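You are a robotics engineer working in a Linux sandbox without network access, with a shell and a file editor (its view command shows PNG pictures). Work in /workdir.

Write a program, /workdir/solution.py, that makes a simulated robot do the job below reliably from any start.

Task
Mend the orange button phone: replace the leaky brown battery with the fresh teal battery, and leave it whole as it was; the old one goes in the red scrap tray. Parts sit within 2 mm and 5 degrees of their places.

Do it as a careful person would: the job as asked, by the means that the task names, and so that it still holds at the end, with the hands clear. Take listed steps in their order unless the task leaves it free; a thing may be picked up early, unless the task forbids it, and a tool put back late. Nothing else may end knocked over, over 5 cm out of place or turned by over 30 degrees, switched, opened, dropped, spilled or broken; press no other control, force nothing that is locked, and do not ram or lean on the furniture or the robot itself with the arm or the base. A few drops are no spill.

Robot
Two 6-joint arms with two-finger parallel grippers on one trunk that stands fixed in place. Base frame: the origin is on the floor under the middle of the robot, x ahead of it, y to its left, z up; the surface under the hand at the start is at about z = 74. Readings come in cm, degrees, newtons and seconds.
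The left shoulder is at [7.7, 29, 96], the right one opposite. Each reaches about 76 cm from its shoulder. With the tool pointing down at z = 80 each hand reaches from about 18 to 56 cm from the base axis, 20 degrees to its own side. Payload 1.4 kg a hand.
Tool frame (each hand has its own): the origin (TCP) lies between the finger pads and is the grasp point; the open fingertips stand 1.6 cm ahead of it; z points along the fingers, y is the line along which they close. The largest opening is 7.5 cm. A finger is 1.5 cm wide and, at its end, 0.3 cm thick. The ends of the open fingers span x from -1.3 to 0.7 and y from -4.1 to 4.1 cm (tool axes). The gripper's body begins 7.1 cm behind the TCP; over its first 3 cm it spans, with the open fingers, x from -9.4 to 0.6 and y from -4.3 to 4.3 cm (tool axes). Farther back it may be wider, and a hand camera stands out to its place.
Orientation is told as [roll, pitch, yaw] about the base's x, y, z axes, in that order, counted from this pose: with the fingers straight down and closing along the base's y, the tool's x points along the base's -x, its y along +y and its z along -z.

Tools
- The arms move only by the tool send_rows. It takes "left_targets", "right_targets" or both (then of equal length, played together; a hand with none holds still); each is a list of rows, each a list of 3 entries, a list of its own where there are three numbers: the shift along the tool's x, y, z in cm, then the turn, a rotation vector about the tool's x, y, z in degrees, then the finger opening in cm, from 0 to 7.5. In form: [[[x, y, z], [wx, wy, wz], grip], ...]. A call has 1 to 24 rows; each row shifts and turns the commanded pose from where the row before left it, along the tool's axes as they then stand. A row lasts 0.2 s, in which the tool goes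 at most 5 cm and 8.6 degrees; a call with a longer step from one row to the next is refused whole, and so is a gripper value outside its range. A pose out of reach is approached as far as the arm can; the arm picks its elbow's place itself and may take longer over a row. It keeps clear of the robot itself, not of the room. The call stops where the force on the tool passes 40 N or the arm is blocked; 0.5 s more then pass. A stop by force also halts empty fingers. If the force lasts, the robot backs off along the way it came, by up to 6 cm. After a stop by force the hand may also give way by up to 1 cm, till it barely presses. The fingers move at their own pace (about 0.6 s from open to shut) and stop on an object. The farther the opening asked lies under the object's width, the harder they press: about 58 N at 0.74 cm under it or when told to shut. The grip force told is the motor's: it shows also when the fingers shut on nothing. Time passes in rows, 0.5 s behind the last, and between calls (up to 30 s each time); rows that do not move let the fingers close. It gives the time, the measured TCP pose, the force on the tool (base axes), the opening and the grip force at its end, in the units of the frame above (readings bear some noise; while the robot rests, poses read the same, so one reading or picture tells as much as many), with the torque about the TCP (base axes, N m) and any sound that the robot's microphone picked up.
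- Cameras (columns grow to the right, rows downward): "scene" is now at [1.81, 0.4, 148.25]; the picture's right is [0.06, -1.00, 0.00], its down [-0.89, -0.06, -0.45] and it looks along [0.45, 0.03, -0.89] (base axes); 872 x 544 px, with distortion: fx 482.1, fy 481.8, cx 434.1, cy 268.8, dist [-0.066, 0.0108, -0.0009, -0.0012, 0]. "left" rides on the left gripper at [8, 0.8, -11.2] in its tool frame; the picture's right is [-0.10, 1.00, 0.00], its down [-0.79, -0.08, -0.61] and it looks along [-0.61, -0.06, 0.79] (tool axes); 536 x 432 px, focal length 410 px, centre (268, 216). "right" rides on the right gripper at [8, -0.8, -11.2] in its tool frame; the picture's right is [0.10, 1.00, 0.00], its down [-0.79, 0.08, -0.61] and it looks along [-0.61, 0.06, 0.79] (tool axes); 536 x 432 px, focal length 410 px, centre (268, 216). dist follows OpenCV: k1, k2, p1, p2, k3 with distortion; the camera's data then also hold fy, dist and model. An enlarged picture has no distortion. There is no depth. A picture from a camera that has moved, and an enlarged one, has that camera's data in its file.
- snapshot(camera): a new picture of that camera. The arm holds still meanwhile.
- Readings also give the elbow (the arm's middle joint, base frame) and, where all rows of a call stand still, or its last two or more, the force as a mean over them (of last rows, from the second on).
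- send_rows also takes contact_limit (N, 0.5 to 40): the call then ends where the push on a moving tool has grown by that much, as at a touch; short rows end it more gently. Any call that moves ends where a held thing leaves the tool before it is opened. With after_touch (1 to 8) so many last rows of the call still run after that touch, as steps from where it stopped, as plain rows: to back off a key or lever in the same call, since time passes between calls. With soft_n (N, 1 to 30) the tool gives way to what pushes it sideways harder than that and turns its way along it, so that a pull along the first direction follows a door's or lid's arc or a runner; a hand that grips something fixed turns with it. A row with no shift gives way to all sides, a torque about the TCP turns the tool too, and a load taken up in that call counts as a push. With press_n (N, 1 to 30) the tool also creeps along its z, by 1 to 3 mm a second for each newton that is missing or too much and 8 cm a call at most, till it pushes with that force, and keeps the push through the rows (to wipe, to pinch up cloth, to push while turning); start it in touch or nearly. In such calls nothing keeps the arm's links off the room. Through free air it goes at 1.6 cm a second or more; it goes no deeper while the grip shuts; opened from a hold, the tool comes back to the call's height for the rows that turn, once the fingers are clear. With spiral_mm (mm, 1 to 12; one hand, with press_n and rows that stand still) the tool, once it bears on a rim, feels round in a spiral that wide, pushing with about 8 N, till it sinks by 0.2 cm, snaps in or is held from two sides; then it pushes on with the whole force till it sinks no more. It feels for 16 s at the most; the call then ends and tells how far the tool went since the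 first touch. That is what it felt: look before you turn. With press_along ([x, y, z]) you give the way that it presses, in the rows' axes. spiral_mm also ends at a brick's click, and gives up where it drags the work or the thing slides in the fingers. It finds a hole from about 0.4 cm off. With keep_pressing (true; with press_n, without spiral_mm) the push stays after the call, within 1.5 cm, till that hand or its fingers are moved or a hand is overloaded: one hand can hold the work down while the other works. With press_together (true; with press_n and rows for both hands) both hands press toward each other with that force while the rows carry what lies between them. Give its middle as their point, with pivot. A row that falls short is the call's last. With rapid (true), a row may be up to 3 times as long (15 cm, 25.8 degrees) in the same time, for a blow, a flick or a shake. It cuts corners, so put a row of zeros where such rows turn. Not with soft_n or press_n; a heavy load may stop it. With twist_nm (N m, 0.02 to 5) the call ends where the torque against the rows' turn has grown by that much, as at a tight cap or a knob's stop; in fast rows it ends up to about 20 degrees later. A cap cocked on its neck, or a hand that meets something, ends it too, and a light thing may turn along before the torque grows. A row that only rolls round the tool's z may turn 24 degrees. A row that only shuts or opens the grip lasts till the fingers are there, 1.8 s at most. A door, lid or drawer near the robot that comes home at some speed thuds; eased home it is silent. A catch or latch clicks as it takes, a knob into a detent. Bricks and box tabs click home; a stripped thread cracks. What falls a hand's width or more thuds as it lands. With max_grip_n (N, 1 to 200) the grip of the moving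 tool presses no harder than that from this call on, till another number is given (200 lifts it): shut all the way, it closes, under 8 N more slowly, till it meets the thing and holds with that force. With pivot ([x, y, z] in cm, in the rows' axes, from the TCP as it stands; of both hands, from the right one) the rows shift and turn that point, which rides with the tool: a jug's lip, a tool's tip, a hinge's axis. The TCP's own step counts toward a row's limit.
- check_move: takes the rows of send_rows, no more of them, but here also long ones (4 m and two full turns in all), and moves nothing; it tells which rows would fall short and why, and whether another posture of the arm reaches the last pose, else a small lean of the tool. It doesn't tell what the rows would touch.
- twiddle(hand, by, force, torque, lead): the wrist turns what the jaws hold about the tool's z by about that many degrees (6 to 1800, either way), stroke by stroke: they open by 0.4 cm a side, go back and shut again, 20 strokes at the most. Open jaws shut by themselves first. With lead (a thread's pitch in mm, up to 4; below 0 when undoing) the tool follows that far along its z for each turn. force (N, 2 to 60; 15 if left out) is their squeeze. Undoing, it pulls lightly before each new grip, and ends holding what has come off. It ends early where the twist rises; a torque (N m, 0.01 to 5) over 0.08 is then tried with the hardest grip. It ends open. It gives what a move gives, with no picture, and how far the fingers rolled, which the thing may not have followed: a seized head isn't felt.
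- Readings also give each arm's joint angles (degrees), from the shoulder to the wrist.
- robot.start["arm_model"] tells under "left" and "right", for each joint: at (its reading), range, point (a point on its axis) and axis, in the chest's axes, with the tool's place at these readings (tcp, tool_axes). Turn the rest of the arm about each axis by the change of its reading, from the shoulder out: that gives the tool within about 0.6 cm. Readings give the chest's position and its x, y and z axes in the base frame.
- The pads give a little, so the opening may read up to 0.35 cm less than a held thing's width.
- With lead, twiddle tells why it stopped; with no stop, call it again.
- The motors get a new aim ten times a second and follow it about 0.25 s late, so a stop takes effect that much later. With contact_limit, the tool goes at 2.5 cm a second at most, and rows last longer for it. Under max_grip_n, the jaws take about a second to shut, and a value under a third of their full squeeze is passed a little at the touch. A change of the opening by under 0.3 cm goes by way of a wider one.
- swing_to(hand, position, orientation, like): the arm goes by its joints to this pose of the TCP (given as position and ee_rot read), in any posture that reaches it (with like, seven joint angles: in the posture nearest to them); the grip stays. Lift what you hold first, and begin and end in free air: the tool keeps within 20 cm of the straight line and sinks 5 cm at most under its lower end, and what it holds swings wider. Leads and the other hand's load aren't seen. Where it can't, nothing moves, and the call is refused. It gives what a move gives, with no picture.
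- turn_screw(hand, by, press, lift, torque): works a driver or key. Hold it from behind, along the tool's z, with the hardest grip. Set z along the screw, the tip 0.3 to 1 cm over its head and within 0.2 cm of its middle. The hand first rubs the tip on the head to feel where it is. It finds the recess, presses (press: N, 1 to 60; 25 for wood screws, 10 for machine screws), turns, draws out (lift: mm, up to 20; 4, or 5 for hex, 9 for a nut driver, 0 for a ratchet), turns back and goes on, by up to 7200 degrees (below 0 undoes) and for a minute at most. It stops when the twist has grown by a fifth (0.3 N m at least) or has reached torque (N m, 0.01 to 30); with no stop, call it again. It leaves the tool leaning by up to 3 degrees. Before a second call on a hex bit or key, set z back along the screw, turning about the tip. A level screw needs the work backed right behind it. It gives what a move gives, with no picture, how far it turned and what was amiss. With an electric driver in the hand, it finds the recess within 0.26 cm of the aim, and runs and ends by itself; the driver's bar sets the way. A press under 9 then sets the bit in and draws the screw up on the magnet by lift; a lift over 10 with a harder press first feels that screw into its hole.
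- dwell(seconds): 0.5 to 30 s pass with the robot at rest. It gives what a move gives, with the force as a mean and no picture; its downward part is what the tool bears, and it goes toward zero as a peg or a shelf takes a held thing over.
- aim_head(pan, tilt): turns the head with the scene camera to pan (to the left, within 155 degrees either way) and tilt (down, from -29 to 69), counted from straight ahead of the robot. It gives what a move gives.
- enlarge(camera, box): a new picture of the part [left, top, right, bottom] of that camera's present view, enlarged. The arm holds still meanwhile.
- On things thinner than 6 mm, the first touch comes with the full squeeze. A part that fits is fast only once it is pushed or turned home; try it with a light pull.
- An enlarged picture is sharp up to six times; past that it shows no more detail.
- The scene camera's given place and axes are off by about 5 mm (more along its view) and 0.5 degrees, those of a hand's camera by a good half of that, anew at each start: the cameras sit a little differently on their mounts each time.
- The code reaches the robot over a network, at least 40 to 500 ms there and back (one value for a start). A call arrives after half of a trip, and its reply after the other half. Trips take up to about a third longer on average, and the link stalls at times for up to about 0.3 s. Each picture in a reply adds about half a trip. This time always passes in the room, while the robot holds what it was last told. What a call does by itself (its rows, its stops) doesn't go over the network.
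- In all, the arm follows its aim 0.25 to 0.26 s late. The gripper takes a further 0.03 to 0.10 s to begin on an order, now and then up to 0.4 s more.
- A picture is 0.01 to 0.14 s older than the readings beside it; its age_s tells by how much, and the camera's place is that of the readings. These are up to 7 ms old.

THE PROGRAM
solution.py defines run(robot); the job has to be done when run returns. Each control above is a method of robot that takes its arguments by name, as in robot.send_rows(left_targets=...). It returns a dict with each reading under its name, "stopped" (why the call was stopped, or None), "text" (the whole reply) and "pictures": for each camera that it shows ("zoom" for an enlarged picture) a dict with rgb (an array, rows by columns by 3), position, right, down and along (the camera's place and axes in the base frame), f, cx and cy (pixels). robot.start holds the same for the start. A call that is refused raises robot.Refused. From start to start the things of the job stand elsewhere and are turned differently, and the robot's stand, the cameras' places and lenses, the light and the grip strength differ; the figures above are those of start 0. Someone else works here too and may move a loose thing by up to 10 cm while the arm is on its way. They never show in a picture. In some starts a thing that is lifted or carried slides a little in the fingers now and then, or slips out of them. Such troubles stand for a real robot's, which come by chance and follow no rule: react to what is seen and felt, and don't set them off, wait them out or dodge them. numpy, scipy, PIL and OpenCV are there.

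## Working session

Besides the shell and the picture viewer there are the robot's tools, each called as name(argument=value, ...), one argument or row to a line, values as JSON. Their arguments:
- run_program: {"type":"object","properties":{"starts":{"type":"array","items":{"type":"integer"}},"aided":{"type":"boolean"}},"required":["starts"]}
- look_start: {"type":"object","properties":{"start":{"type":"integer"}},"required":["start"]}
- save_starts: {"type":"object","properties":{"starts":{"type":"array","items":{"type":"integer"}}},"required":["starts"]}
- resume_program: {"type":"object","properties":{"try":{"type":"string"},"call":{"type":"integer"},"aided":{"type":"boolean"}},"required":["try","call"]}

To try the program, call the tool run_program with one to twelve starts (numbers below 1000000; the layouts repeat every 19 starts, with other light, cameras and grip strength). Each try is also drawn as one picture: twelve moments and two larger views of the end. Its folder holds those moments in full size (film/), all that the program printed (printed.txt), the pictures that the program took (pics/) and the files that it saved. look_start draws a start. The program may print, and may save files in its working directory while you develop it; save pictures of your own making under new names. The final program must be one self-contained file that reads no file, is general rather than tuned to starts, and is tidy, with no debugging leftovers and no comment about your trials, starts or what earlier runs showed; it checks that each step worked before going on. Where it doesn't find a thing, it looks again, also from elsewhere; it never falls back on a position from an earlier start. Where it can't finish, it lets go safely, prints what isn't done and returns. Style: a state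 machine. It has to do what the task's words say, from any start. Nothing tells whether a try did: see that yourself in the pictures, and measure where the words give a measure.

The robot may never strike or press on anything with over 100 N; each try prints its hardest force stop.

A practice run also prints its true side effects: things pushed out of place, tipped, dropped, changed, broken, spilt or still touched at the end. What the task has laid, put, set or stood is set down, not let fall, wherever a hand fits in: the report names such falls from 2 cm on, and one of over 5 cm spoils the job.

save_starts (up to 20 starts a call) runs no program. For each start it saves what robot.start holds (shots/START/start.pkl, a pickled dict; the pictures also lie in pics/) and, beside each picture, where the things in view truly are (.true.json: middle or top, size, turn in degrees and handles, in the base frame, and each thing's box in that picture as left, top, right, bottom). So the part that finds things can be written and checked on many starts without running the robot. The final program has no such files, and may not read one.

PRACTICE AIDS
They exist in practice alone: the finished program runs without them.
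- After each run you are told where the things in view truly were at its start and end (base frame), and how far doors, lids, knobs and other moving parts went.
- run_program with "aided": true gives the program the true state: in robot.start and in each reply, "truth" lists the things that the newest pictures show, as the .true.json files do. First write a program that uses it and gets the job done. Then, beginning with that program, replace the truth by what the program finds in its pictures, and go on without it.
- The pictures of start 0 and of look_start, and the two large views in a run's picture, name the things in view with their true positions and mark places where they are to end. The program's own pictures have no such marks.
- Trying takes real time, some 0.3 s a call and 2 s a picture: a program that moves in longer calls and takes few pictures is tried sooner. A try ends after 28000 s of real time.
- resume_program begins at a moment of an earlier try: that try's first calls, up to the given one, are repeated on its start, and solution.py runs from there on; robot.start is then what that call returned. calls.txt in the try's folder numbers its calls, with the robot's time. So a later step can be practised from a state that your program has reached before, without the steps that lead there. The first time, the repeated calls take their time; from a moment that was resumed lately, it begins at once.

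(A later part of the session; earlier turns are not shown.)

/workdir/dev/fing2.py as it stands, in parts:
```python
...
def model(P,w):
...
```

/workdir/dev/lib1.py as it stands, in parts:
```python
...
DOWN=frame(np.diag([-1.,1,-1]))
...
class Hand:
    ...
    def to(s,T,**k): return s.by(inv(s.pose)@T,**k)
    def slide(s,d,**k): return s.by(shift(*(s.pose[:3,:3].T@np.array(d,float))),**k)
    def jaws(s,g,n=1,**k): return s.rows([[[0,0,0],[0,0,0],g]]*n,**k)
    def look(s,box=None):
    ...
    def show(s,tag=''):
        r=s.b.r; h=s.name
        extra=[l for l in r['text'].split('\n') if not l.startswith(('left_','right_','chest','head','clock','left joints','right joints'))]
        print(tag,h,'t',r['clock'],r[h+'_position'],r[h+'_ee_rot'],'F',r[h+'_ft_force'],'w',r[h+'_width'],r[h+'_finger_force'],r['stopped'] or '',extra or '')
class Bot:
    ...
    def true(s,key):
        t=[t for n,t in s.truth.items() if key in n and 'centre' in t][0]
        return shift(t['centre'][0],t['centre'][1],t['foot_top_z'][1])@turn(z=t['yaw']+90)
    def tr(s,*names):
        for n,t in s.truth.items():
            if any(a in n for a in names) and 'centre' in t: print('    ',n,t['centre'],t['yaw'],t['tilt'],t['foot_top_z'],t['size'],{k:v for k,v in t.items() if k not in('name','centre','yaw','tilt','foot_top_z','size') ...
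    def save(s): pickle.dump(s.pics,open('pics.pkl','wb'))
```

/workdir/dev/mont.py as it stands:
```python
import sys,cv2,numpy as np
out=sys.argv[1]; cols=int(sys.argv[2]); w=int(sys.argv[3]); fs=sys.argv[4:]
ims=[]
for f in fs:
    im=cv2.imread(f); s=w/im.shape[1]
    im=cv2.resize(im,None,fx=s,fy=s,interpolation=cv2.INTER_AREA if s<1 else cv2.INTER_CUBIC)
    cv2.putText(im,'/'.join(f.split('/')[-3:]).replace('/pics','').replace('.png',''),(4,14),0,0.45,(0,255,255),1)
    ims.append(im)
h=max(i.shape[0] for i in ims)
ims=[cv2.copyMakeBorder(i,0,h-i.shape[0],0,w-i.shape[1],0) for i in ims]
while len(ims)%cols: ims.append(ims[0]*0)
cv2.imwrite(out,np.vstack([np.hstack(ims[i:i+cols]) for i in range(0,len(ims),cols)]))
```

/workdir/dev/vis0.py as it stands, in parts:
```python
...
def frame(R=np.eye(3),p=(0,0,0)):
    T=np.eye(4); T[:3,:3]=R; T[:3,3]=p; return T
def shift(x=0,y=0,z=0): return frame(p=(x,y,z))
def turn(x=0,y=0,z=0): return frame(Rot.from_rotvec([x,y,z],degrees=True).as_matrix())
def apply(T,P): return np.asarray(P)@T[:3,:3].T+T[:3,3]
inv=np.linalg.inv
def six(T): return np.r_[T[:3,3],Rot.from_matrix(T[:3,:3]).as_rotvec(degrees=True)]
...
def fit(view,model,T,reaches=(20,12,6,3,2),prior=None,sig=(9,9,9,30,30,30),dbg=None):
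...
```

run_program(
  starts=[0],
  aided=true,
)

```text
start 0: the program ran to its end; ended at 42 s after 81 calls; force stops 0; side effects: none; picture: runs/006_start0/film.png
truly, at the start (base frame, cm): orange button phone middle [37.4, -5.7, 75.3], turned -124.0 degrees; fresh teal battery middle [38.5, -13.6, 75.6], turned -122.0 degrees; orange battery cover middle [35.9, -4.7, 75.7], turned -124.0 degrees; scrap top [33.9, 23.1, 74.4], turned -90.0 degrees; red scrap tray middle [33.9, 23.1, 75.5], turned -90.0 degrees; blue repair pad middle [39.2, -6.7, 74.6], turned -122.0 degrees; battery leaflet middle [71.4, -16.7, 87.3], turned -77.0 degrees
truly, at the end (base frame, cm): orange button phone middle [37.4, -5.7, 75.3], turned -124.0 degrees; fresh teal battery middle [38.5, -13.6, 75.6], turned -122.0 degrees; orange battery cover middle [35.9, -4.7, 75.7], turned -124.0 degrees; scrap top [33.9, 23.1, 74.4], turned -90.0 degrees; blue repair pad middle [39.2, -6.7, 74.6], turned -122.0 degrees; red scrap tray middle [33.9, 23.1, 75.5], turned -90.0 degrees; battery leaflet middle [71.4, -16.7, 87.3], turned -77.0 degrees
0.22  0.45  0.26 -0.06] [ 0.7  0.1 -0.7]
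cmd [-0.15 -0.15 -0.1   0.    0.    0.  ] read [-0.25  0.01  0.19  0.4   0.2  -0.11] seen [-0.25 -0.02  0.21  0.43  0.29 -0.09] [1.5 1.  0.5]
cmd [-0.15 -0.15 -0.2   0.    0.    0.  ] read [-0.22  0.01  0.18  0.4   0.2  -0.11] seen [-0.25 -0.03  0.21  0.41  0.29 -0.09] [ 1.4  0.4 -0.8]
cmd [-0.15 -0.15 -0.3   0.    0.    0.  ] read [-0.29  0.01  0.1   0.3   0.2  -0.01] seen [-0.27  0.02  0.12  0.29  0.21 -0.08] [-1.7 -1.4  0.7]
cmd [-0.15 -0.15 -0.25  0.    0.    0.  ] read [-0.25  0.03  0.1   0.2   0.1  -0.1 ] seen [-0.27  0.02  0.12  0.3   0.21 -0.07] [ 0.2  0.8 -0.8]
cmd [-0.15 -0.15 -0.2   0.    0.    0.  ] read [-0.25  0.03  0.09  0.2   0.1  -0.1 ] seen [-0.27  0.02  0.12  0.28  0.18 -0.07] [ 0.3 -1.   0. ]
cmd [-0.15 -0.15 -0.1   0.    0.    0.  ] read [-0.3   0.04  0.1   0.2   0.1  -0.1 ] seen [-0.28  0.03  0.13  0.23  0.13 -0.05] [-0.6  1.2 -0.5]
cmd [-0.15 -0.15 -0.    0.    0.    0.  ] read [-0.28  0.07  0.11  0.2   0.1  -0.1 ] seen [-0.29  0.05  0.12  0.18  0.16 -0.09] [-0.5  1.   0.6]
cmd [-0.15 -0.15 -0.    0.    0.    0.5 ] read [-0.29  0.13  0.08 -0.    0.3   0.09] seen [-0.28  0.09  0.13 -0.01  0.31  0.03] [0.8 0.9 0. ]
cmd [-0.15 -0.15 -0.    0.    0.    1.  ] read [-0.27  0.17  0.09  0.08  0.22  0.79] seen [-0.28  0.14  0.13  0.04  0.3   0.74] [ 0.6  1.1 -0.1]
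cmd [-0.15 -0.15 -0.    0.    0.    2.  ] read [-0.28  0.22  0.15  0.05  0.25  1.69] seen [-0.27  0.19  0.15  0.04  0.29  1.6 ] [-0.2  0.2  0.3]
cmd [-0.15 -0.15 -0.    0.    0.    1.5 ] read [-0.22  0.21  0.14  0.06  0.25  1.59] seen [-0.28  0.19  0.15  0.04  0.3   1.61] [-1.2  0.6 -0.6]
cmd [-0.15 -0.15 -0.    0.    0.    1.  ] read [-0.25  0.21  0.12  0.07  0.23  1.09] seen [-0.28  0.16  0.15  0.07  0.3   1.18] [-0.6 -0.6  0.6]
cmd [-0.15 -0.15 -0.    0.    0.    0.  ] read [-0.26  0.11  0.09  0.09  0.31  0.29] seen [-0.27  0.08  0.15  0.09  0.33  0.36] [-0.2 -1.1  0.7]
cmd [-0.15 -0.15 -0.    0.5   0.    0.  ] read [-0.26  0.11  0.09  0.09  0.31  0.29] seen [-0.27  0.08  0.15  0.1   0.33  0.37] [ 0.3  0.2 -0.1]
cmd [-0.15 -0.15 -0.    1.5   0.    0.  ] read [-0.2   0.18  0.01  1.    0.4  -0.11] seen [-0.09  0.2   0.01  0.82 -0.87  0.19] [-3.5 -1.8  0.8]
cmd [-0.15 -0.15 -0.    1.    0.    0.  ] read [-0.33  0.22 -0.03  0.8   0.4   0.09] seen [-0.35  0.19  0.02  0.78  0.5   0.13] [ 0.6  0.1 -0.2]
cmd [-0.15 -0.15 -0.    0.    0.    0.  ] read [-0.29  0.03  0.25  0.3   0.4   0.09] seen [-0.25 -0.05  0.35  0.41  0.48  0.07] [ 4.   2.2 -0.7]
```

```bash
cd /workdir; cat runs/006_start0/printed.txt
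```

```text
calib left [ 0.    0.05  0.21 -0.1  -0.07  0.07] 0.9841269841269841
calib right [ 0.4  -0.22 -0.1  -0.1  -0.1   0.03] 1.0
 right t 4.9 [34.72, -4.26, 80.28] [-0.2, 0.1, -33.8] F [-1.9, -1.8, 0.1] w 7.49 0.0  
[ 37.36  -6.18  75.9   -0.97   2.44 -35.5 ] 0.9887218045112782
 right t 5.9 [35.92, -5.0, 78.38] [-1.6, 1.5, -35.7] F [-1.8, -1.1, 0.3] w 7.49 0.0  
[-2.13  0.01  2.35  0.01 -0.58  0.08]
cmd [0.05 0.   0.   0.   0.   0.  ] read [ 0.01  0.02 -0.01  0.   -0.    0.  ] seen [-0.01  0.    0.   -0.02 -0.   -0.01] [-0.5 -1.4  0. ]
cmd [0.1 0.  0.  0.  0.  0. ] read [ 0.01  0.02 -0.01 -0.1  -0.   -0.  ] seen [-0.01  0.01 -0.   -0.02  0.01 -0.02] [-2.4 -0.7 -0.4]
cmd [0.15 0.   0.   0.   0.   0.  ] read [ 0.01  0.02 -0.02 -0.1  -0.   -0.  ] seen [-0.01  0.01 -0.   -0.05  0.03 -0.05] [-1.2 -1.9  0.8]
cmd [0.25 0.   0.   0.   0.   0.  ] read [ 0.06  0.22 -0.03 -0.19 -0.01 -0.2 ] seen [-0.07  0.17 -0.03 -0.25 -0.03 -0.01] [-1.6 -0.1  0.2]
cmd [0.35 0.   0.   0.   0.   0.  ] read [ 0.07  0.22 -0.04 -0.19 -0.11 -0.2 ] seen [-0.07  0.18 -0.03 -0.24 -0.03  0.01] [-0.4 -0.7 -0.4]
cmd [0.3 0.  0.  0.  0.  0. ] read [ 0.1   0.22 -0.   -0.19 -0.01 -0.2 ] seen [-0.07  0.17 -0.01 -0.24 -0.01  0.02] [-0.4  0.   0.4]
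cmd [0.25 0.   0.   0.   0.   0.  ] read [ 0.05  0.21 -0.03 -0.2  -0.1  -0.1 ] seen [-0.07  0.17 -0.01 -0.25 -0.02  0.02] [0.5 0.6 0.3]
cmd [0.15 0.   0.   0.   0.   0.  ] read [ 0.01  0.19  0.01 -0.2  -0.   -0.1 ] seen [-0.06  0.16  0.02 -0.13 -0.    0.03] [-0.8 -0.9  0.3]
cmd [0.05 0.   0.   0.   0.   0.  ] read [-0.02  0.19  0.01 -0.2  -0.   -0.  ] seen [-0.06  0.16  0.02 -0.12 -0.02  0.03] [-0.6 -0.1  0.6]
cmd [-0.15  0.    0.    0.    0.    0.  ] read [-0.12  0.21  0.04 -0.2  -0.   -0.  ] seen [-0.1   0.2   0.05 -0.14 -0.03 -0.07] [-1.9 -0.2  0.2]
cmd [-0.15  0.05  0.    0.    0.    0.  ] read [-0.18  0.29  0.04 -0.2  -0.1   0.  ] seen [-0.15  0.28  0.03 -0.27 -0.08 -0.08] [-2.1 -1.6 -1. ]
cmd [-0.15  0.1   0.    0.    0.    0.  ] read [-0.25  0.38  0.1  -0.3  -0.1   0.  ] seen [-0.24  0.37  0.13 -0.29 -0.06 -0.07] [-1.1  0.8  0.7]
cmd [-0.15  0.15  0.    0.    0.    0.  ] read [-0.24  0.38  0.09 -0.3  -0.1  -0.1 ] seen [-0.24  0.37  0.13 -0.28 -0.06 -0.07] [-0.8 -0.3  0.8]
cmd [-0.15  0.25  0.    0.    0.    0.  ] read [-0.26  0.52 -0.02 -0.4  -0.1  -0.1 ] seen [-0.3   0.5   0.01 -0.44 -0.11 -0.06] [-1.3 -1.3  0.4]
cmd [-0.15  0.35  0.    0.    0.    0.  ] read [-0.35  0.66  0.03 -0.3  -0.1  -0.1 ] seen [-0.36  0.65  0.07 -0.4  -0.09 -0.07] [-0.8 -0.7 -0.1]
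cmd [-0.15  0.3   0.    0.    0.    0.  ] read [-0.36  0.67  0.02 -0.4  -0.1  -0.1 ] seen [-0.36  0.65  0.07 -0.39 -0.1  -0.07] [-0.4 -0.4  0.5]
cmd [-0.15  0.25  0.    0.    0.    0.  ] read [-0.34  0.63  0.02 -0.3  -0.1   0.  ] seen [-0.35  0.61  0.07 -0.27 -0.05 -0.07] [-0.5 -0.6 -0.4]
cmd [-0.15  0.15  0.    0.    0.    0.  ] read [-0.31  0.59  0.04 -0.2  -0.   -0.1 ] seen [-0.33  0.57  0.1  -0.16 -0.04 -0.07] [0.5 0.6 0.5]
cmd [-0.15  0.05  0.    0.    0.    0.  ] read [-0.34  0.46  0.12 -0.1  -0.   -0.1 ] seen [-0.33  0.45  0.15 -0.01  0.03 -0.1 ] [0.6 0.4 0. ]
cmd [-0.15 -0.15  0.    0.    0.    0.  ] read [-0.33  0.12  0.25  0.3   0.2  -0.01] seen [-0.29  0.08  0.3   0.37  0.21 -0.09] [ 1.7  1.2 -0.6]
cmd [-0.15 -0.15 -0.05  0.    0.    0.  ] read [-0.25  0.01  0.18  0.4   0.2  -0.11] seen [-0.25 -0.02  0.22  0.45  0.26 -0.06] [ 0.7  0.1 -0.7]
cmd [-0.15 -0.15 -0.1   0.    0.    0.  ] read [-0.25  0.01  0.19  0.4   0.2  -0.11] seen [-0.25 -0.02  0.21  0.43  0.29 -0.09] [1.5 1.  0.5]
cmd [-0.15 -0.15 -0.2   0.    0.    0.  ] read [-0.22  0.01  0.18  0.4   0.2  -0.11] seen [-0.25 -0.03  0.21  0.41  0.29 -0.09] [ 1.4  0.4 -0.8]
cmd [-0.15 -0.15 -0.3   0.    0.    0.  ] read [-0.29  0.01  0.1   0.3   0.2  -0.01] seen [-0.27  0.02  0.12  0.29  0.21 -0.08] [-1.7 -1.4  0.7]
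cmd [-0.15 -0.15 -0.25  0.    0.    0.  ] read [-0.25  0.03  0.1   0.2   0.1  -0.1 ] seen [-0.27  0.02  0.12  0.3   0.21 -0.07] [ 0.2  0.8 -0.8]
cmd [-0.15 -0.15 -0.2   0.    0.    0.  ] read [-0.25  0.03  0.09  0.2   0.1  -0.1 ] seen [-0.27  0.02  0.12  0.28  0.18 -0.07] [ 0.3 -1.   0. ]
cmd [-0.15 -0.15 -0.1   0.    0.    0.  ] read [-0.3   0.04  0.1   0.2   0.1  -0.1 ] seen [-0.28  0.03  0.13  0.23  0.13 -0.05] [-0.6  1.2 -0.5]
cmd [-0.15 -0.15 -0.    0.    0.    0.  ] read [-0.28  0.07  0.11  0.2   0.1  -0.1 ] seen [-0.29  0.05  0.12  0.18  0.16 -0.09] [-0.5  1.   0.6]
cmd [-0.15 -0.15 -0.    0.    0.    0.5 ] read [-0.29  0.13  0.08 -0.    0.3   0.09] seen [-0.28  0.09  0.13 -0.01  0.31  0.03] [0.8 0.9 0. ]
cmd [-0.15 -0.15 -0.    0.    0.    1.  ] read [-0.27  0.17  0.09  0.08  0.22  0.79] seen [-0.28  0.14  0.13  0.04  0.3   0.74] [ 0.6  1.1 -0.1]
cmd [-0.15 -0.15 -0.    0.    0.    2.  ] read [-0.28  0.22  0.15  0.05  0.25  1.69] seen [-0.27  0.19  0.15  0.04  0.29  1.6 ] [-0.2  0.2  0.3]
cmd [-0.15 -0.15 -0.    0.    0.    1.5 ] read [-0.22  0.21  0.14  0.06  0.25  1.59] seen [-0.28  0.19  0.15  0.04  0.3   1.61] [-1.2  0.6 -0.6]
cmd [-0.15 -0.15 -0.    0.    0.    1.  ] read [-0.25  0.21  0.12  0.07  0.23  1.09] seen [-0.28  0.16  0.15  0.07  0.3   1.18] [-0.6 -0.6  0.6]
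cmd [-0.15 -0.15 -0.    0.    0.    0.  ] read [-0.26  0.11  0.09  0.09  0.31  0.29] seen [-0.27  0.08  0.15  0.09  0.33  0.36] [-0.2 -1.1  0.7]
cmd [-0.15 -0.15 -0.    0.5   0.    0.  ] read [-0.26  0.11  0.09  0.09  0.31  0.29] seen [-0.27  0.08  0.15  0.1   0.33  0.37] [ 0.3  0.2 -0.1]
cmd [-0.15 -0.15 -0.    1.5   0.    0.  ] read [-0.2   0.18  0.01  1.    0.4  -0.11] seen [-0.09  0.2   0.01  0.82 -0.87  0.19] [-3.5 -1.8  0.8]
cmd [-0.15 -0.15 -0.    1.    0.    0.  ] read [-0.33  0.22 -0.03  0.8   0.4   0.09] seen [-0.35  0.19  0.02  0.78  0.5   0.13] [ 0.6  0.1 -0.2]
cmd [-0.15 -0.15 -0.    0.    0.    0.  ] read [-0.29  0.03  0.25  0.3   0.4   0.09] seen [-0.25 -0.05  0.35  0.41  0.48  0.07] [ 4.   2.2 -0.7]
```

```bash
cd /workdir; cat > dev/e5.py <<'EOF'
def run(robot):
    b=Bot(robot); R=b.R
    P=b.true('phone')
    b.L.slide([-3,18,0])
    R.to(P@shift(-3,0,4)@DOWN,grip=6.5); R.show()
    P,q=fit(R.look(),phone_closed,P,reaches=(40,30,20,12,6,3,2)); print(six(P),q)
    def rel():
        nonlocal P
        P,q=fit(R.look(),phone_closed,P,reaches=(12,6,3,2)); A=inv(P)@R.pose; print('  rel',six(A@DOWN),q); return A
    R.to(P@shift(-1.8,0,2.5)@DOWN); rel()
    for i in range(3):
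        R.to(P@shift(-1.8,0,1.05)@DOWN,step=.5); R.show(); rel()
    R.jaws(0,6,max_grip_n=25); R.show('shut'); rel(); b.tr('phone','cover')
    for i in range(5):
        R.slide([0,0,.4]); R.show('up'); R.look(); b.tr('phone','cover')
    b.save()
EOF
cat dev/vis0.py dev/lib1.py dev/e5.py > solution.py
cat > dev/last.sh <<'EOF'
#!/bin/bash
# montage of the pictures of the newest run: cols width [filter]
d=$(ls -d /workdir/runs/* | tail -1); cd $d/pics
python3 /workdir/dev/mont.py /workdir/v/m.jpg $1 $2 $(ls *.png | grep -v '^000' | ${3:-cat})
EOF
chmod +x dev/last.sh
```

```text
(no output)
```

run_program(
  starts=[0],
  aided=true,
)

```text
start 0: the program ran to its end; ended at 17 s after 23 calls; force stops 0; side effects: bp cover is still touched; picture: runs/007_start0/film.png
truly, at the start (base frame, cm): orange button phone middle [37.4, -5.7, 75.3], turned -124.0 degrees; fresh teal battery middle [38.5, -13.6, 75.6], turned -122.0 degrees; orange battery cover middle [35.9, -4.7, 75.7], turned -124.0 degrees; scrap top [33.9, 23.1, 74.4], turned -90.0 degrees; red scrap tray middle [33.9, 23.1, 75.5], turned -90.0 degrees; blue repair pad middle [39.2, -6.7, 74.6], turned -122.0 degrees; battery leaflet middle [71.4, -16.7, 87.3], turned -77.0 degrees
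truly, at the end (base frame, cm): orange button phone middle [37.2, -5.9, 76.8], turned -124.0 degrees; fresh teal battery middle [38.5, -13.6, 75.6], turned -122.0 degrees; orange battery cover middle [35.7, -4.9, 77.1], turned -124.0 degrees; scrap top [33.9, 23.1, 74.4], turned -90.0 degrees; blue repair pad middle [39.2, -6.7, 74.6], turned -122.0 degrees; red scrap tray middle [33.9, 23.1, 75.5], turned -90.0 degrees; battery leaflet middle [71.4, -16.7, 87.3], turned -77.0 degrees
calib left [ 0.    0.05  0.21 -0.1  -0.07  0.07] 0.9841269841269841
calib right [ 0.4  -0.22 -0.1  -0.1  -0.1   0.03] 1.0
 right t 5.0 [34.71, -4.35, 80.28] [-0.1, 0.2, -33.8] F [-1.1, -0.3, 1.3] w 6.48 0.1  
[ 37.37  -6.16  75.89  -0.87   2.52 -35.5 ] 1.0
  rel [-2.17  0.18  2.36  0.2  -0.53  0.23] 0.9887218045112782
 right t 7.3 [36.27, -5.05, 77.26] [-1.3, 2.0, -36.0] F [0.0, -0.6, 0.3] w 6.48 0.2  
  rel [-1.82  0.16  1.22  0.32 -0.05 -0.19] 0.9962406015037594
 right t 8.3 [36.25, -5.27, 76.89] [-1.8, 2.3, -35.7] F [2.6, 1.8, -0.4] w 6.48 0.1  
  rel [-1.73 -0.08  0.81 -0.28  0.28  0.18] 0.9962406015037594
 right t 9.2 [36.17, -5.36, 76.92] [-2.2, 2.4, -35.7] F [-0.3, -0.5, 0.8] w 6.48 0.1  
  rel [-1.73 -0.14  0.84 -0.5   0.31  0.1 ] 0.9962406015037594
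shut right t 12.0 [36.17, -5.26, 76.88] [-2.1, 2.1, -35.9] F [1.1, 0.0, 0.4] w 4.76 22.7  
  rel [-1.94  0.01  0.86 -0.52 -1.06 -0.54] 0.7887323943661971
     orange button phone [37.4, -5.8, 75.3] -124.0 0 [74.6, 76.1] [4.8, 11.2, 1.5] 
     orange battery cover [35.9, -4.8, 75.7] -124.0 0 [75.3, 76.1] [4.8, 7.6, 0.8] 
up right t 12.9 [36.13, -5.29, 76.98] [-2.2, 2.1, -35.8] F [1.5, 0.0, -0.6] w 4.76 22.6  
     orange button phone [37.4, -5.8, 75.4] -124.0 0 [74.7, 76.1] [4.8, 11.2, 1.5] 
     orange battery cover [35.9, -4.8, 75.7] -124.0 0 [75.4, 76.1] [4.8, 7.6, 0.8] 
up right t 13.8 [36.06, -5.3, 77.31] [-2.2, 2.2, -35.8] F [0.4, 0.1, -1.2] w 4.76 22.9  
     orange button phone [37.3, -5.8, 75.7] -124.0 0 [75.0, 76.5] [4.8, 11.2, 1.5] 
     orange battery cover [35.8, -4.8, 76.1] -124.0 0 [75.7, 76.5] [4.8, 7.6, 0.8] 
up right t 14.6 [36.11, -5.37, 77.73] [-2.1, 2.2, -35.9] F [0.6, 0.3, -0.7] w 4.76 22.6  
     orange button phone [37.3, -5.8, 76.1] -124.0 0 [75.4, 76.9] [4.8, 11.2, 1.5] 
     orange battery cover [35.8, -4.8, 76.5] -124.0 0 [76.1, 76.9] [4.8, 7.6, 0.8] 
up right t 15.6 [36.02, -5.36, 78.03] [-2.2, 2.2, -35.9] F [2.0, 1.2, -2.4] w 4.76 22.6  
     orange button phone [37.2, -5.9, 76.4] -124.0 0 [75.7, 77.2] [4.8, 11.2, 1.5] 
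     orange battery cover [35.7, -4.9, 76.8] -124.0 0 [76.4, 77.2] [4.8, 7.6, 0.8] 
up right t 16.5 [35.96, -5.46, 78.34] [-2.3, 2.3, -35.9] F [0.3, 0.3, 0.2] w 4.76 22.2  
     orange button phone [37.2, -5.9, 76.8] -124.0 0 [76.0, 77.5] [4.8, 11.2, 1.5] 
     orange battery cover [35.7, -4.9, 77.1] -124.0 0 [76.7, 77.5] [4.8, 7.6, 0.8]
```

```bash
cd /workdir; head -16 runs/007_start0/printed.txt; dev/last.sh 3 460 'tail -6'
```

```text
calib left [ 0.    0.05  0.21 -0.1  -0.07  0.07] 0.9841269841269841
calib right [ 0.4  -0.22 -0.1  -0.1  -0.1   0.03] 1.0
 right t 5.0 [34.71, -4.35, 80.28] [-0.1, 0.2, -33.8] F [-1.1, -0.3, 1.3] w 6.48 0.1  
[ 37.37  -6.16  75.89  -0.87   2.52 -35.5 ] 1.0
  rel [-2.17  0.18  2.36  0.2  -0.53  0.23] 0.9887218045112782
 right t 7.3 [36.27, -5.05, 77.26] [-1.3, 2.0, -36.0] F [0.0, -0.6, 0.3] w 6.48 0.2  
  rel [-1.82  0.16  1.22  0.32 -0.05 -0.19] 0.9962406015037594
 right t 8.3 [36.25, -5.27, 76.89] [-1.8, 2.3, -35.7] F [2.6, 1.8, -0.4] w 6.48 0.1  
  rel [-1.73 -0.08  0.81 -0.28  0.28  0.18] 0.9962406015037594
 right t 9.2 [36.17, -5.36, 76.92] [-2.2, 2.4, -35.7] F [-0.3, -0.5, 0.8] w 6.48 0.1  
  rel [-1.73 -0.14  0.84 -0.5   0.31  0.1 ] 0.9962406015037594
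shut right t 12.0 [36.17, -5.26, 76.88] [-2.1, 2.1, -35.9] F [1.1, 0.0, 0.4] w 4.76 22.7  
  rel [-1.94  0.01  0.86 -0.52 -1.06 -0.54] 0.7887323943661971
     orange button phone [37.4, -5.8, 75.3] -124.0 0 [74.6, 76.1] [4.8, 11.2, 1.5] 
     orange battery cover [35.9, -4.8, 75.7] -124.0 0 [75.3, 76.1] [4.8, 7.6, 0.8] 
up right t 12.9 [36.13, -5.29, 76.98] [-2.2, 2.1, -35.8] F [1.5, 0.0, -0.6] w 4.76 22.6  
```

View /workdir/v/m.jpg

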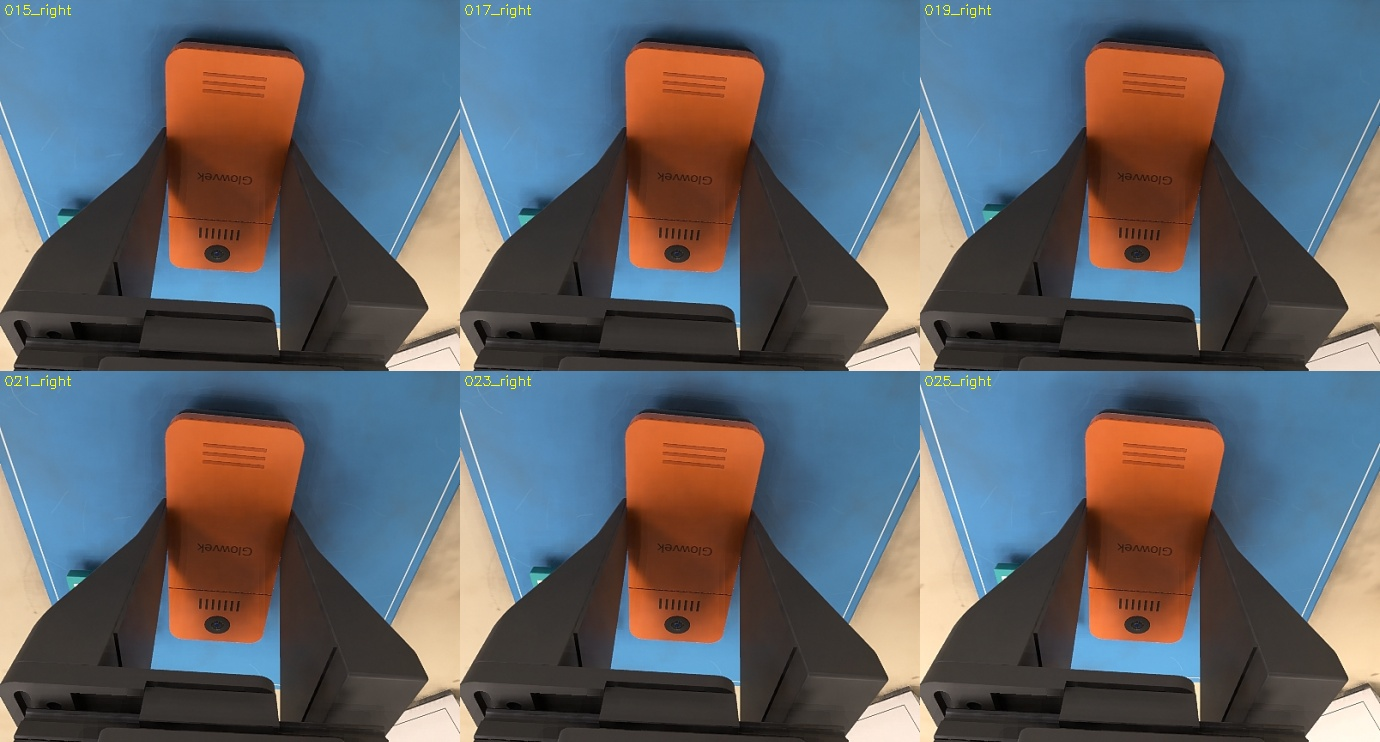

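```bash
cd /workdir; cat > dev/kin0.py <<'EOF'
class Chain:
    def __init__(s,model,chest):
        keep=[i for i,a in enumerate(model['axis']) if np.any(a)]; s.keep=keep
        s.at=np.array(model['at'])[keep]; s.lim=np.array(model['range'])[keep]
        s.axis=np.array(model['axis'])[keep]@chest[:3,:3].T; s.axis/=np.linalg.norm(s.axis,axis=1,keepdims=True)
        s.point=apply(chest,np.array(model['point'])[keep])
        s.tool=chest@frame(Rot.from_matrix(np.array(model['tool_axes']).T).as_matrix(),model['tcp'])
    def links(s,q):
        Rs=Rot.from_rotvec(s.axis*(q-s.at)[:,None],degrees=True).as_matrix(); T=np.eye(4); out=[]
        for R,p in zip(Rs,s.point):
            T=T@frame(R,p-R@p); out.append(T)
        return np.array(out)
    def fk(s,q): return s.links(q)[-1]@s.tool
    def jac(s,q):
        L=s.links(q); T=L[-1]@s.tool; a=np.einsum('nij,nj->ni',L[:,:3,:3],s.axis); p=np.einsum('nij,nj->ni',L[:,:3,:3],s.point)+L[:,:3,3]
        return T,np.r_[np.radians(np.cross(a,T[:3,3]-p)).T,a.T]
    def ik(s,T,q=None):
        q=s.at.copy() if q is None else q.copy()
        for i in range(40):
            A,J=s.jac(q); e=np.r_[T[:3,3]-A[:3,3],Rot.from_matrix(T[:3,:3]@A[:3,:3].T).as_rotvec(degrees=True)]
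            if np.abs(e).max()<1e-3: return q,np.minimum(q-s.lim[:,0],s.lim[:,1]-q)
            d=np.linalg.solve(J.T@J+1e-4*np.eye(6),J.T@e); q=np.clip(q+d*min(1,25/np.abs(d).max()),s.lim[:,0],s.lim[:,1])
        return None,None
    def balls(s,q,w):
        L=s.links(q); T=L[-1]@s.tool; P=np.einsum('nij,nj->ni',L[:,:3,:3],s.point)+L[:,:3,3]
        B=[]
        for g in(1,-1):
            for x,y,z,r in((0,.2,1.1,.55),(-.4,.3,0,.9),(-.5,.7,-1.8,1.1),(-2.2,.5,-1.6,.9),(-.7,1.1,-3.8,1.3),(-3.8,.9,-3.4,1.1),(-.8,1.2,-6,1.5),(-3.4,1.2,-6,1.5),(-5.8,1.2,-5.6,1.5),(-7.6,1.2,-6.8,1.5)):
                B.append([x,g*(w/2+y),z,r])
            for x in(-1,-4.4,-7.8): B.append([x,g*2.9,-8.6,2.0])
        B+=[[-1,0,-8.6,2],[-7.8,0,-8.6,2],[-4.4,0,-11,3.4],[-4.4,0,-14,3.4],[-4.4,0,-17,3.6],[8.7,0,-12,2.8],[2,0,-11,1.3],[5,0,-12.5,1.5]]
        B=np.array(B); B[:,:3]=apply(T,B[:,:3])
        c=apply(T,[-4.4,0,-16.6]); u=(P[4]-c)/np.linalg.norm(P[4]-c)
        X=[[*(c+u*4),3.8],[*(c+u*6.5),3.5],[*P[3],4.8],[*((P[3]+c+u*5)/2),4]]+[[*(P[3]+(P[2]-P[3])*k),4.2] for k in(.2,.4,.6,.8,1)]
        return np.vstack([B,X])
def gap(A,B): return (np.linalg.norm(A[:,None,:3]-B[None,:,:3],axis=2)-A[:,None,3]-B[None,:,3]).min()
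EOF
cat > dev/p1.py <<'EOF'
import sys; sys.path.insert(0,'dev')
from vis0 import *
exec(open('dev/kin0.py').read())
import pickle,json,itertools
np.set_printoptions(precision=1, suppress=True, linewidth=160)
DOWN=frame(np.diag([-1.,1,-1]))
s=pickle.load(open('shots/0/start.pkl','rb')); chest=frame(np.array(s['chest axes']).T,s['chest position'])
C={h:Chain(s['arm_model'][h],chest) for h in('left','right')}
def lay(i):
    t={t['name']:t for t in json.load(open(f'shots/{i}/pics/000_scene.true.json'))['things']}
    f=lambda t: shift(*t['centre'][:2],t['foot_top_z'][1])@turn(z=t['yaw']+90)
    return f(t['orange button phone']),f(t['fresh teal battery']),f(t['red scrap tray'])
TIP=shift(-.4,0,-1.5)
if __name__=='__main__':
  for i in (0,3,4,5,7,8,10,12,13,18):
    P,Bt,Tr=lay(i); print(i,six(P)[[0,1,5]])
    cand=[]
    for yaw,lean,az in itertools.product((-150,-120,-90,-60,-30,0),(20,35,50),(30,60,90,120)):
        a=np.radians(az); T=P@shift(3,0.8,0)@turn(-np.sin(a)*lean,np.cos(a)*lean,0)@turn(z=yaw)@DOWN@TIP
        q,m=C['left'].ik(T)
        if q is not None and m.min()>5 and q[2]>20:
            B=C['left'].balls(q,0)
            if (B[:,2]-B[:,3])[(B[:,3]>1.2)].min()>77: cand.append(((yaw,lean,az),B,m.min()))
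    for pitch in(0,-15,-25,-35):
        q,m=C['right'].ik(P@shift(-1.8,0,-.55)@turn(y=pitch)@DOWN@TIP)
        if q is None: print('   ',pitch,'no'); continue
        A=C['right'].balls(q,4.8)
        r=sorted([(round(gap(A,B),1),k) for k,B,mm in cand],reverse=True)[:4]
        print('   ',pitch,q,[(float(a),b) for a,b in r])
EOF
time python3 dev/p1.py
```

```text
0 [ 37.4  -5.7 -34. ]
    0 [33.7 42.9 95.4 41.8 90.  67.7] [(-1.6, (-30, 50, 90)), (-1.7, (0, 50, 120)), (-2.5, (-120, 50, 120)), (-3.1, (-30, 35, 90))]
    -15 [ 40.3  38.4 102.   35.5 104.4  73.8] [(-0.8, (-30, 50, 90)), (-1.3, (0, 50, 120)), (-2.3, (-30, 35, 90)), (-2.4, (0, 20, 120))]
    -25 [ 45.   37.2 104.8  32.8 114.5  77.9] [(-0.3, (-30, 50, 90)), (-1.3, (0, 50, 120)), (-2.3, (-60, 35, 90)), (-2.4, (-30, 35, 120))]
    -35 [ 49.7  37.8 106.4  31.4 124.8  82.3] [(0.2, (-30, 50, 90)), (-0.6, (-30, 35, 90)), (-1.3, (-30, 20, 120)), (-1.4, (0, 50, 120))]
3 [ 38.1 -11.9  15. ]
    0 [28.4 41.1 98.6 40.3 90.  13.3] [(-0.7, (0, 50, 90)), (-1.5, (-30, 50, 60)), (-1.5, (-150, 50, 120)), (-1.6, (-30, 50, 90))]
    -15 [ 30.2  29.6 118.   17.8  93.9  14.7] [(0.3, (-30, 50, 60)), (0.2, (0, 35, 60)), (-0.3, (0, 50, 90)), (-0.5, (-60, 50, 60))]
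    -25 [ 31.7  24.  129.8   2.1  97.   15.2] [(2.2, (-30, 50, 60)), (1.1, (0, 35, 60)), (1.0, (-60, 50, 60)), (0.8, (0, 50, 90))]
    -35 [ 33.5  20.9 140.7 -15.2 100.5  15.3] [(4.1, (-30, 50, 60)), (2.8, (-60, 50, 60)), (2.5, (-30, 35, 60)), (2.3, (0, 50, 90))]
4 [ 38.1  -7.1 -46. ]
    0 [31.3 41.5 97.9 40.6 90.  77.2] [(-1.7, (0, 50, 120)), (-2.8, (0, 35, 120)), (-4.9, (-30, 35, 120)), (-5.2, (-90, 35, 120))]
    -15 [ 38.2  39.  100.8  38.7 104.9  84. ] [(-1.4, (0, 50, 120)), (-2.8, (0, 35, 120)), (-3.2, (0, 20, 120)), (-3.8, (-30, 35, 120))]
    -25 [ 43.   39.3 101.1  39.1 115.   88.8] [(-1.3, (0, 50, 120)), (-2.4, (-30, 35, 120)), (-2.7, (0, 35, 120)), (-3.2, (0, 20, 120))]
    -35 [ 47.6  41.2 100.   41.3 124.9  94.4] [(-1.4, (0, 50, 120)), (-2.1, (0, 35, 120)), (-2.3, (-30, 35, 120)), (-2.9, (-90, 35, 90))]
5 [42.8 -4.7 19. ]
    0 [33.6 57.  68.5 54.6 90.  14.5] [(-0.7, (0, 50, 90)), (-1.5, (-30, 50, 60)), (-1.5, (-150, 50, 120)), (-1.6, (-30, 50, 90))]
    -15 [35.2 42.9 94.2 28.4 94.1 15.6] [(0.3, (-30, 50, 60)), (0.2, (0, 35, 60)), (-0.3, (0, 50, 90)), (-0.5, (-60, 50, 60))]
    -25 [ 36.5  36.4 108.1  11.5  97.3  15.9] [(2.2, (-30, 50, 60)), (1.1, (0, 35, 60)), (1.0, (-60, 50, 60)), (0.8, (0, 50, 90))]
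    -35 [ 38.   32.3 120.4  -6.2 100.7  15.7] [(4.1, (-30, 50, 60)), (2.9, (-60, 50, 60)), (2.5, (-30, 35, 60)), (2.3, (0, 50, 90))]
7 [ 50.   -6.2 -10. ]
    0 [26.4 73.5 35.8 70.7 90.  36.4] [(-1.7, (0, 50, 120)), (-2.3, (-120, 35, 120)), (-2.5, (-120, 50, 120)), (-2.8, (0, 35, 120))]
    -15 [29.8 55.4 70.4 42.6 99.5 38.8] [(-1.3, (0, 50, 120)), (-2.4, (-120, 50, 120)), (-2.8, (0, 35, 120)), (-4.0, (-30, 35, 120))]
    -25 [ 32.4  48.6  84.8  27.6 106.5  39.6] [(-1.3, (0, 50, 120)), (-2.7, (0, 35, 120)), (-2.7, (-30, 35, 120)), (-3.5, (-120, 35, 90))]
    -35 [ 35.2  44.2  96.4  13.1 114.   39.4] [(-1.4, (0, 50, 120)), (-2.1, (0, 35, 120)), (-2.3, (-30, 35, 120)), (-3.0, (-60, 35, 120))]
8 [ 31.  -16.6 -38. ]
    0 [ 22.9  24.7 127.6  27.7  90.   60.9] [(-1.7, (0, 50, 120)), (-2.5, (-120, 50, 120)), (-2.9, (-120, 35, 120)), (-3.5, (0, 35, 120))]
    -15 [ 31.7  19.3 134.3  21.2 104.   69. ] [(-1.3, (0, 50, 120)), (-2.8, (0, 35, 120)), (-2.9, (0, 20, 120)), (-3.4, (-30, 20, 120))]
    -25 [ 38.3  18.1 137.1  18.4 114.2  74.9] [(-1.3, (0, 50, 120)), (-2.4, (-30, 35, 120)), (-2.5, (0, 20, 120)), (-2.7, (0, 35, 120))]
    -35 [ 45.   19.2 138.5  17.4 124.7  81.5] [(-1.2, (-30, 20, 120)), (-1.4, (0, 50, 120)), (-1.5, (0, 20, 120)), (-2.1, (0, 35, 120))]
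10 [ 39.6 -19.3   9. ]
    0 [ 17.   38.5 103.5  38.   90.    8. ] [(-0.7, (0, 50, 90)), (-1.5, (-150, 50, 120)), (-1.6, (-30, 50, 90)), (-1.7, (0, 50, 120))]
    -15 [ 18.2  27.  122.6  15.6  92.4   8.8] [(-0.3, (0, 50, 90)), (-0.8, (-30, 50, 90)), (-1.3, (0, 50, 120)), (-2.3, (-30, 35, 90))]
    -25 [ 19.1  21.3 134.4  -0.4  94.3   9.2] [(0.8, (0, 50, 90)), (-0.2, (-30, 50, 90)), (-0.9, (0, 35, 90)), (-1.3, (0, 50, 120))]
    -35 [ 20.3  18.3 145.3 -18.1  96.4   9.3] [(2.3, (0, 50, 90)), (1.0, (0, 35, 90)), (0.9, (-30, 50, 90)), (-0.6, (-30, 35, 90))]
12 [32.2 -8.9 25. ]
    0 [ 37.7  35.7 108.6  35.8  90.   12.7] [(-0.7, (0, 50, 90)), (-1.4, (-60, 50, 30)), (-1.5, (-30, 50, 60)), (-1.5, (-150, 50, 120))]
    -15 [ 39.7  24.5 126.7  14.3  93.7  14.2] [(1.7, (-60, 50, 30)), (1.0, (-30, 35, 30)), (0.6, (-90, 50, 30)), (0.3, (-30, 50, 60))]
    -25 [ 41.3  19.  138.   -1.1  96.8  14.8] [(3.6, (-60, 50, 30)), (2.5, (-90, 50, 30)), (2.2, (-30, 50, 60)), (1.9, (-30, 35, 30))]
    -35 [ 43.3  16.2 148.5 -18.3 100.3  15.1] [(4.4, (-60, 50, 30)), (4.2, (-90, 50, 30)), (4.1, (-30, 50, 60)), (3.6, (-60, 35, 30))]
13 [43.5  9.7 14. ]
    0 no
    -15 [47.7 68.6 44.6 54.3 98.3 32.8] [(0.3, (-30, 50, 60)), (0.2, (0, 35, 60)), (-0.3, (0, 50, 90)), (-0.5, (-60, 50, 60))]
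    -25 [ 49.8  57.6  67.6  34.1 104.3  33.1] [(2.2, (-30, 50, 60)), (1.1, (0, 35, 60)), (1.0, (-60, 50, 60)), (0.8, (0, 50, 90))]
    -35 [ 52.   51.3  83.2  16.6 110.7  32.6] [(4.1, (-30, 50, 60)), (2.9, (-60, 50, 60)), (2.5, (-30, 35, 60)), (2.3, (0, 50, 90))]
18 [ 41.6 -17.7  -7. ]
    0 [17.2 42.2 96.6 41.2 90.  24.2] [(-0.7, (0, 50, 90)), (-1.5, (-150, 50, 120)), (-1.6, (-30, 50, 90)), (-1.7, (0, 50, 120))]
    -15 [ 20.4  31.3 115.   20.3  96.8  26.5] [(-0.3, (0, 50, 90)), (-0.8, (-30, 50, 90)), (-1.3, (0, 50, 120)), (-2.4, (-120, 50, 120))]
    -25 [ 23.   26.1 126.    5.9 102.2  27.6] [(0.8, (0, 50, 90)), (-0.2, (-30, 50, 90)), (-1.3, (0, 50, 120)), (-2.4, (-30, 35, 120))]
    -35 [ 25.9  23.2 135.9  -9.6 108.1  27.9] [(2.3, (0, 50, 90)), (0.9, (-30, 50, 90)), (-1.4, (0, 50, 120)), (-2.0, (-150, 50, 90))]
real	0m12.724s
user	0m12.421s
sys	0m0.184s
```

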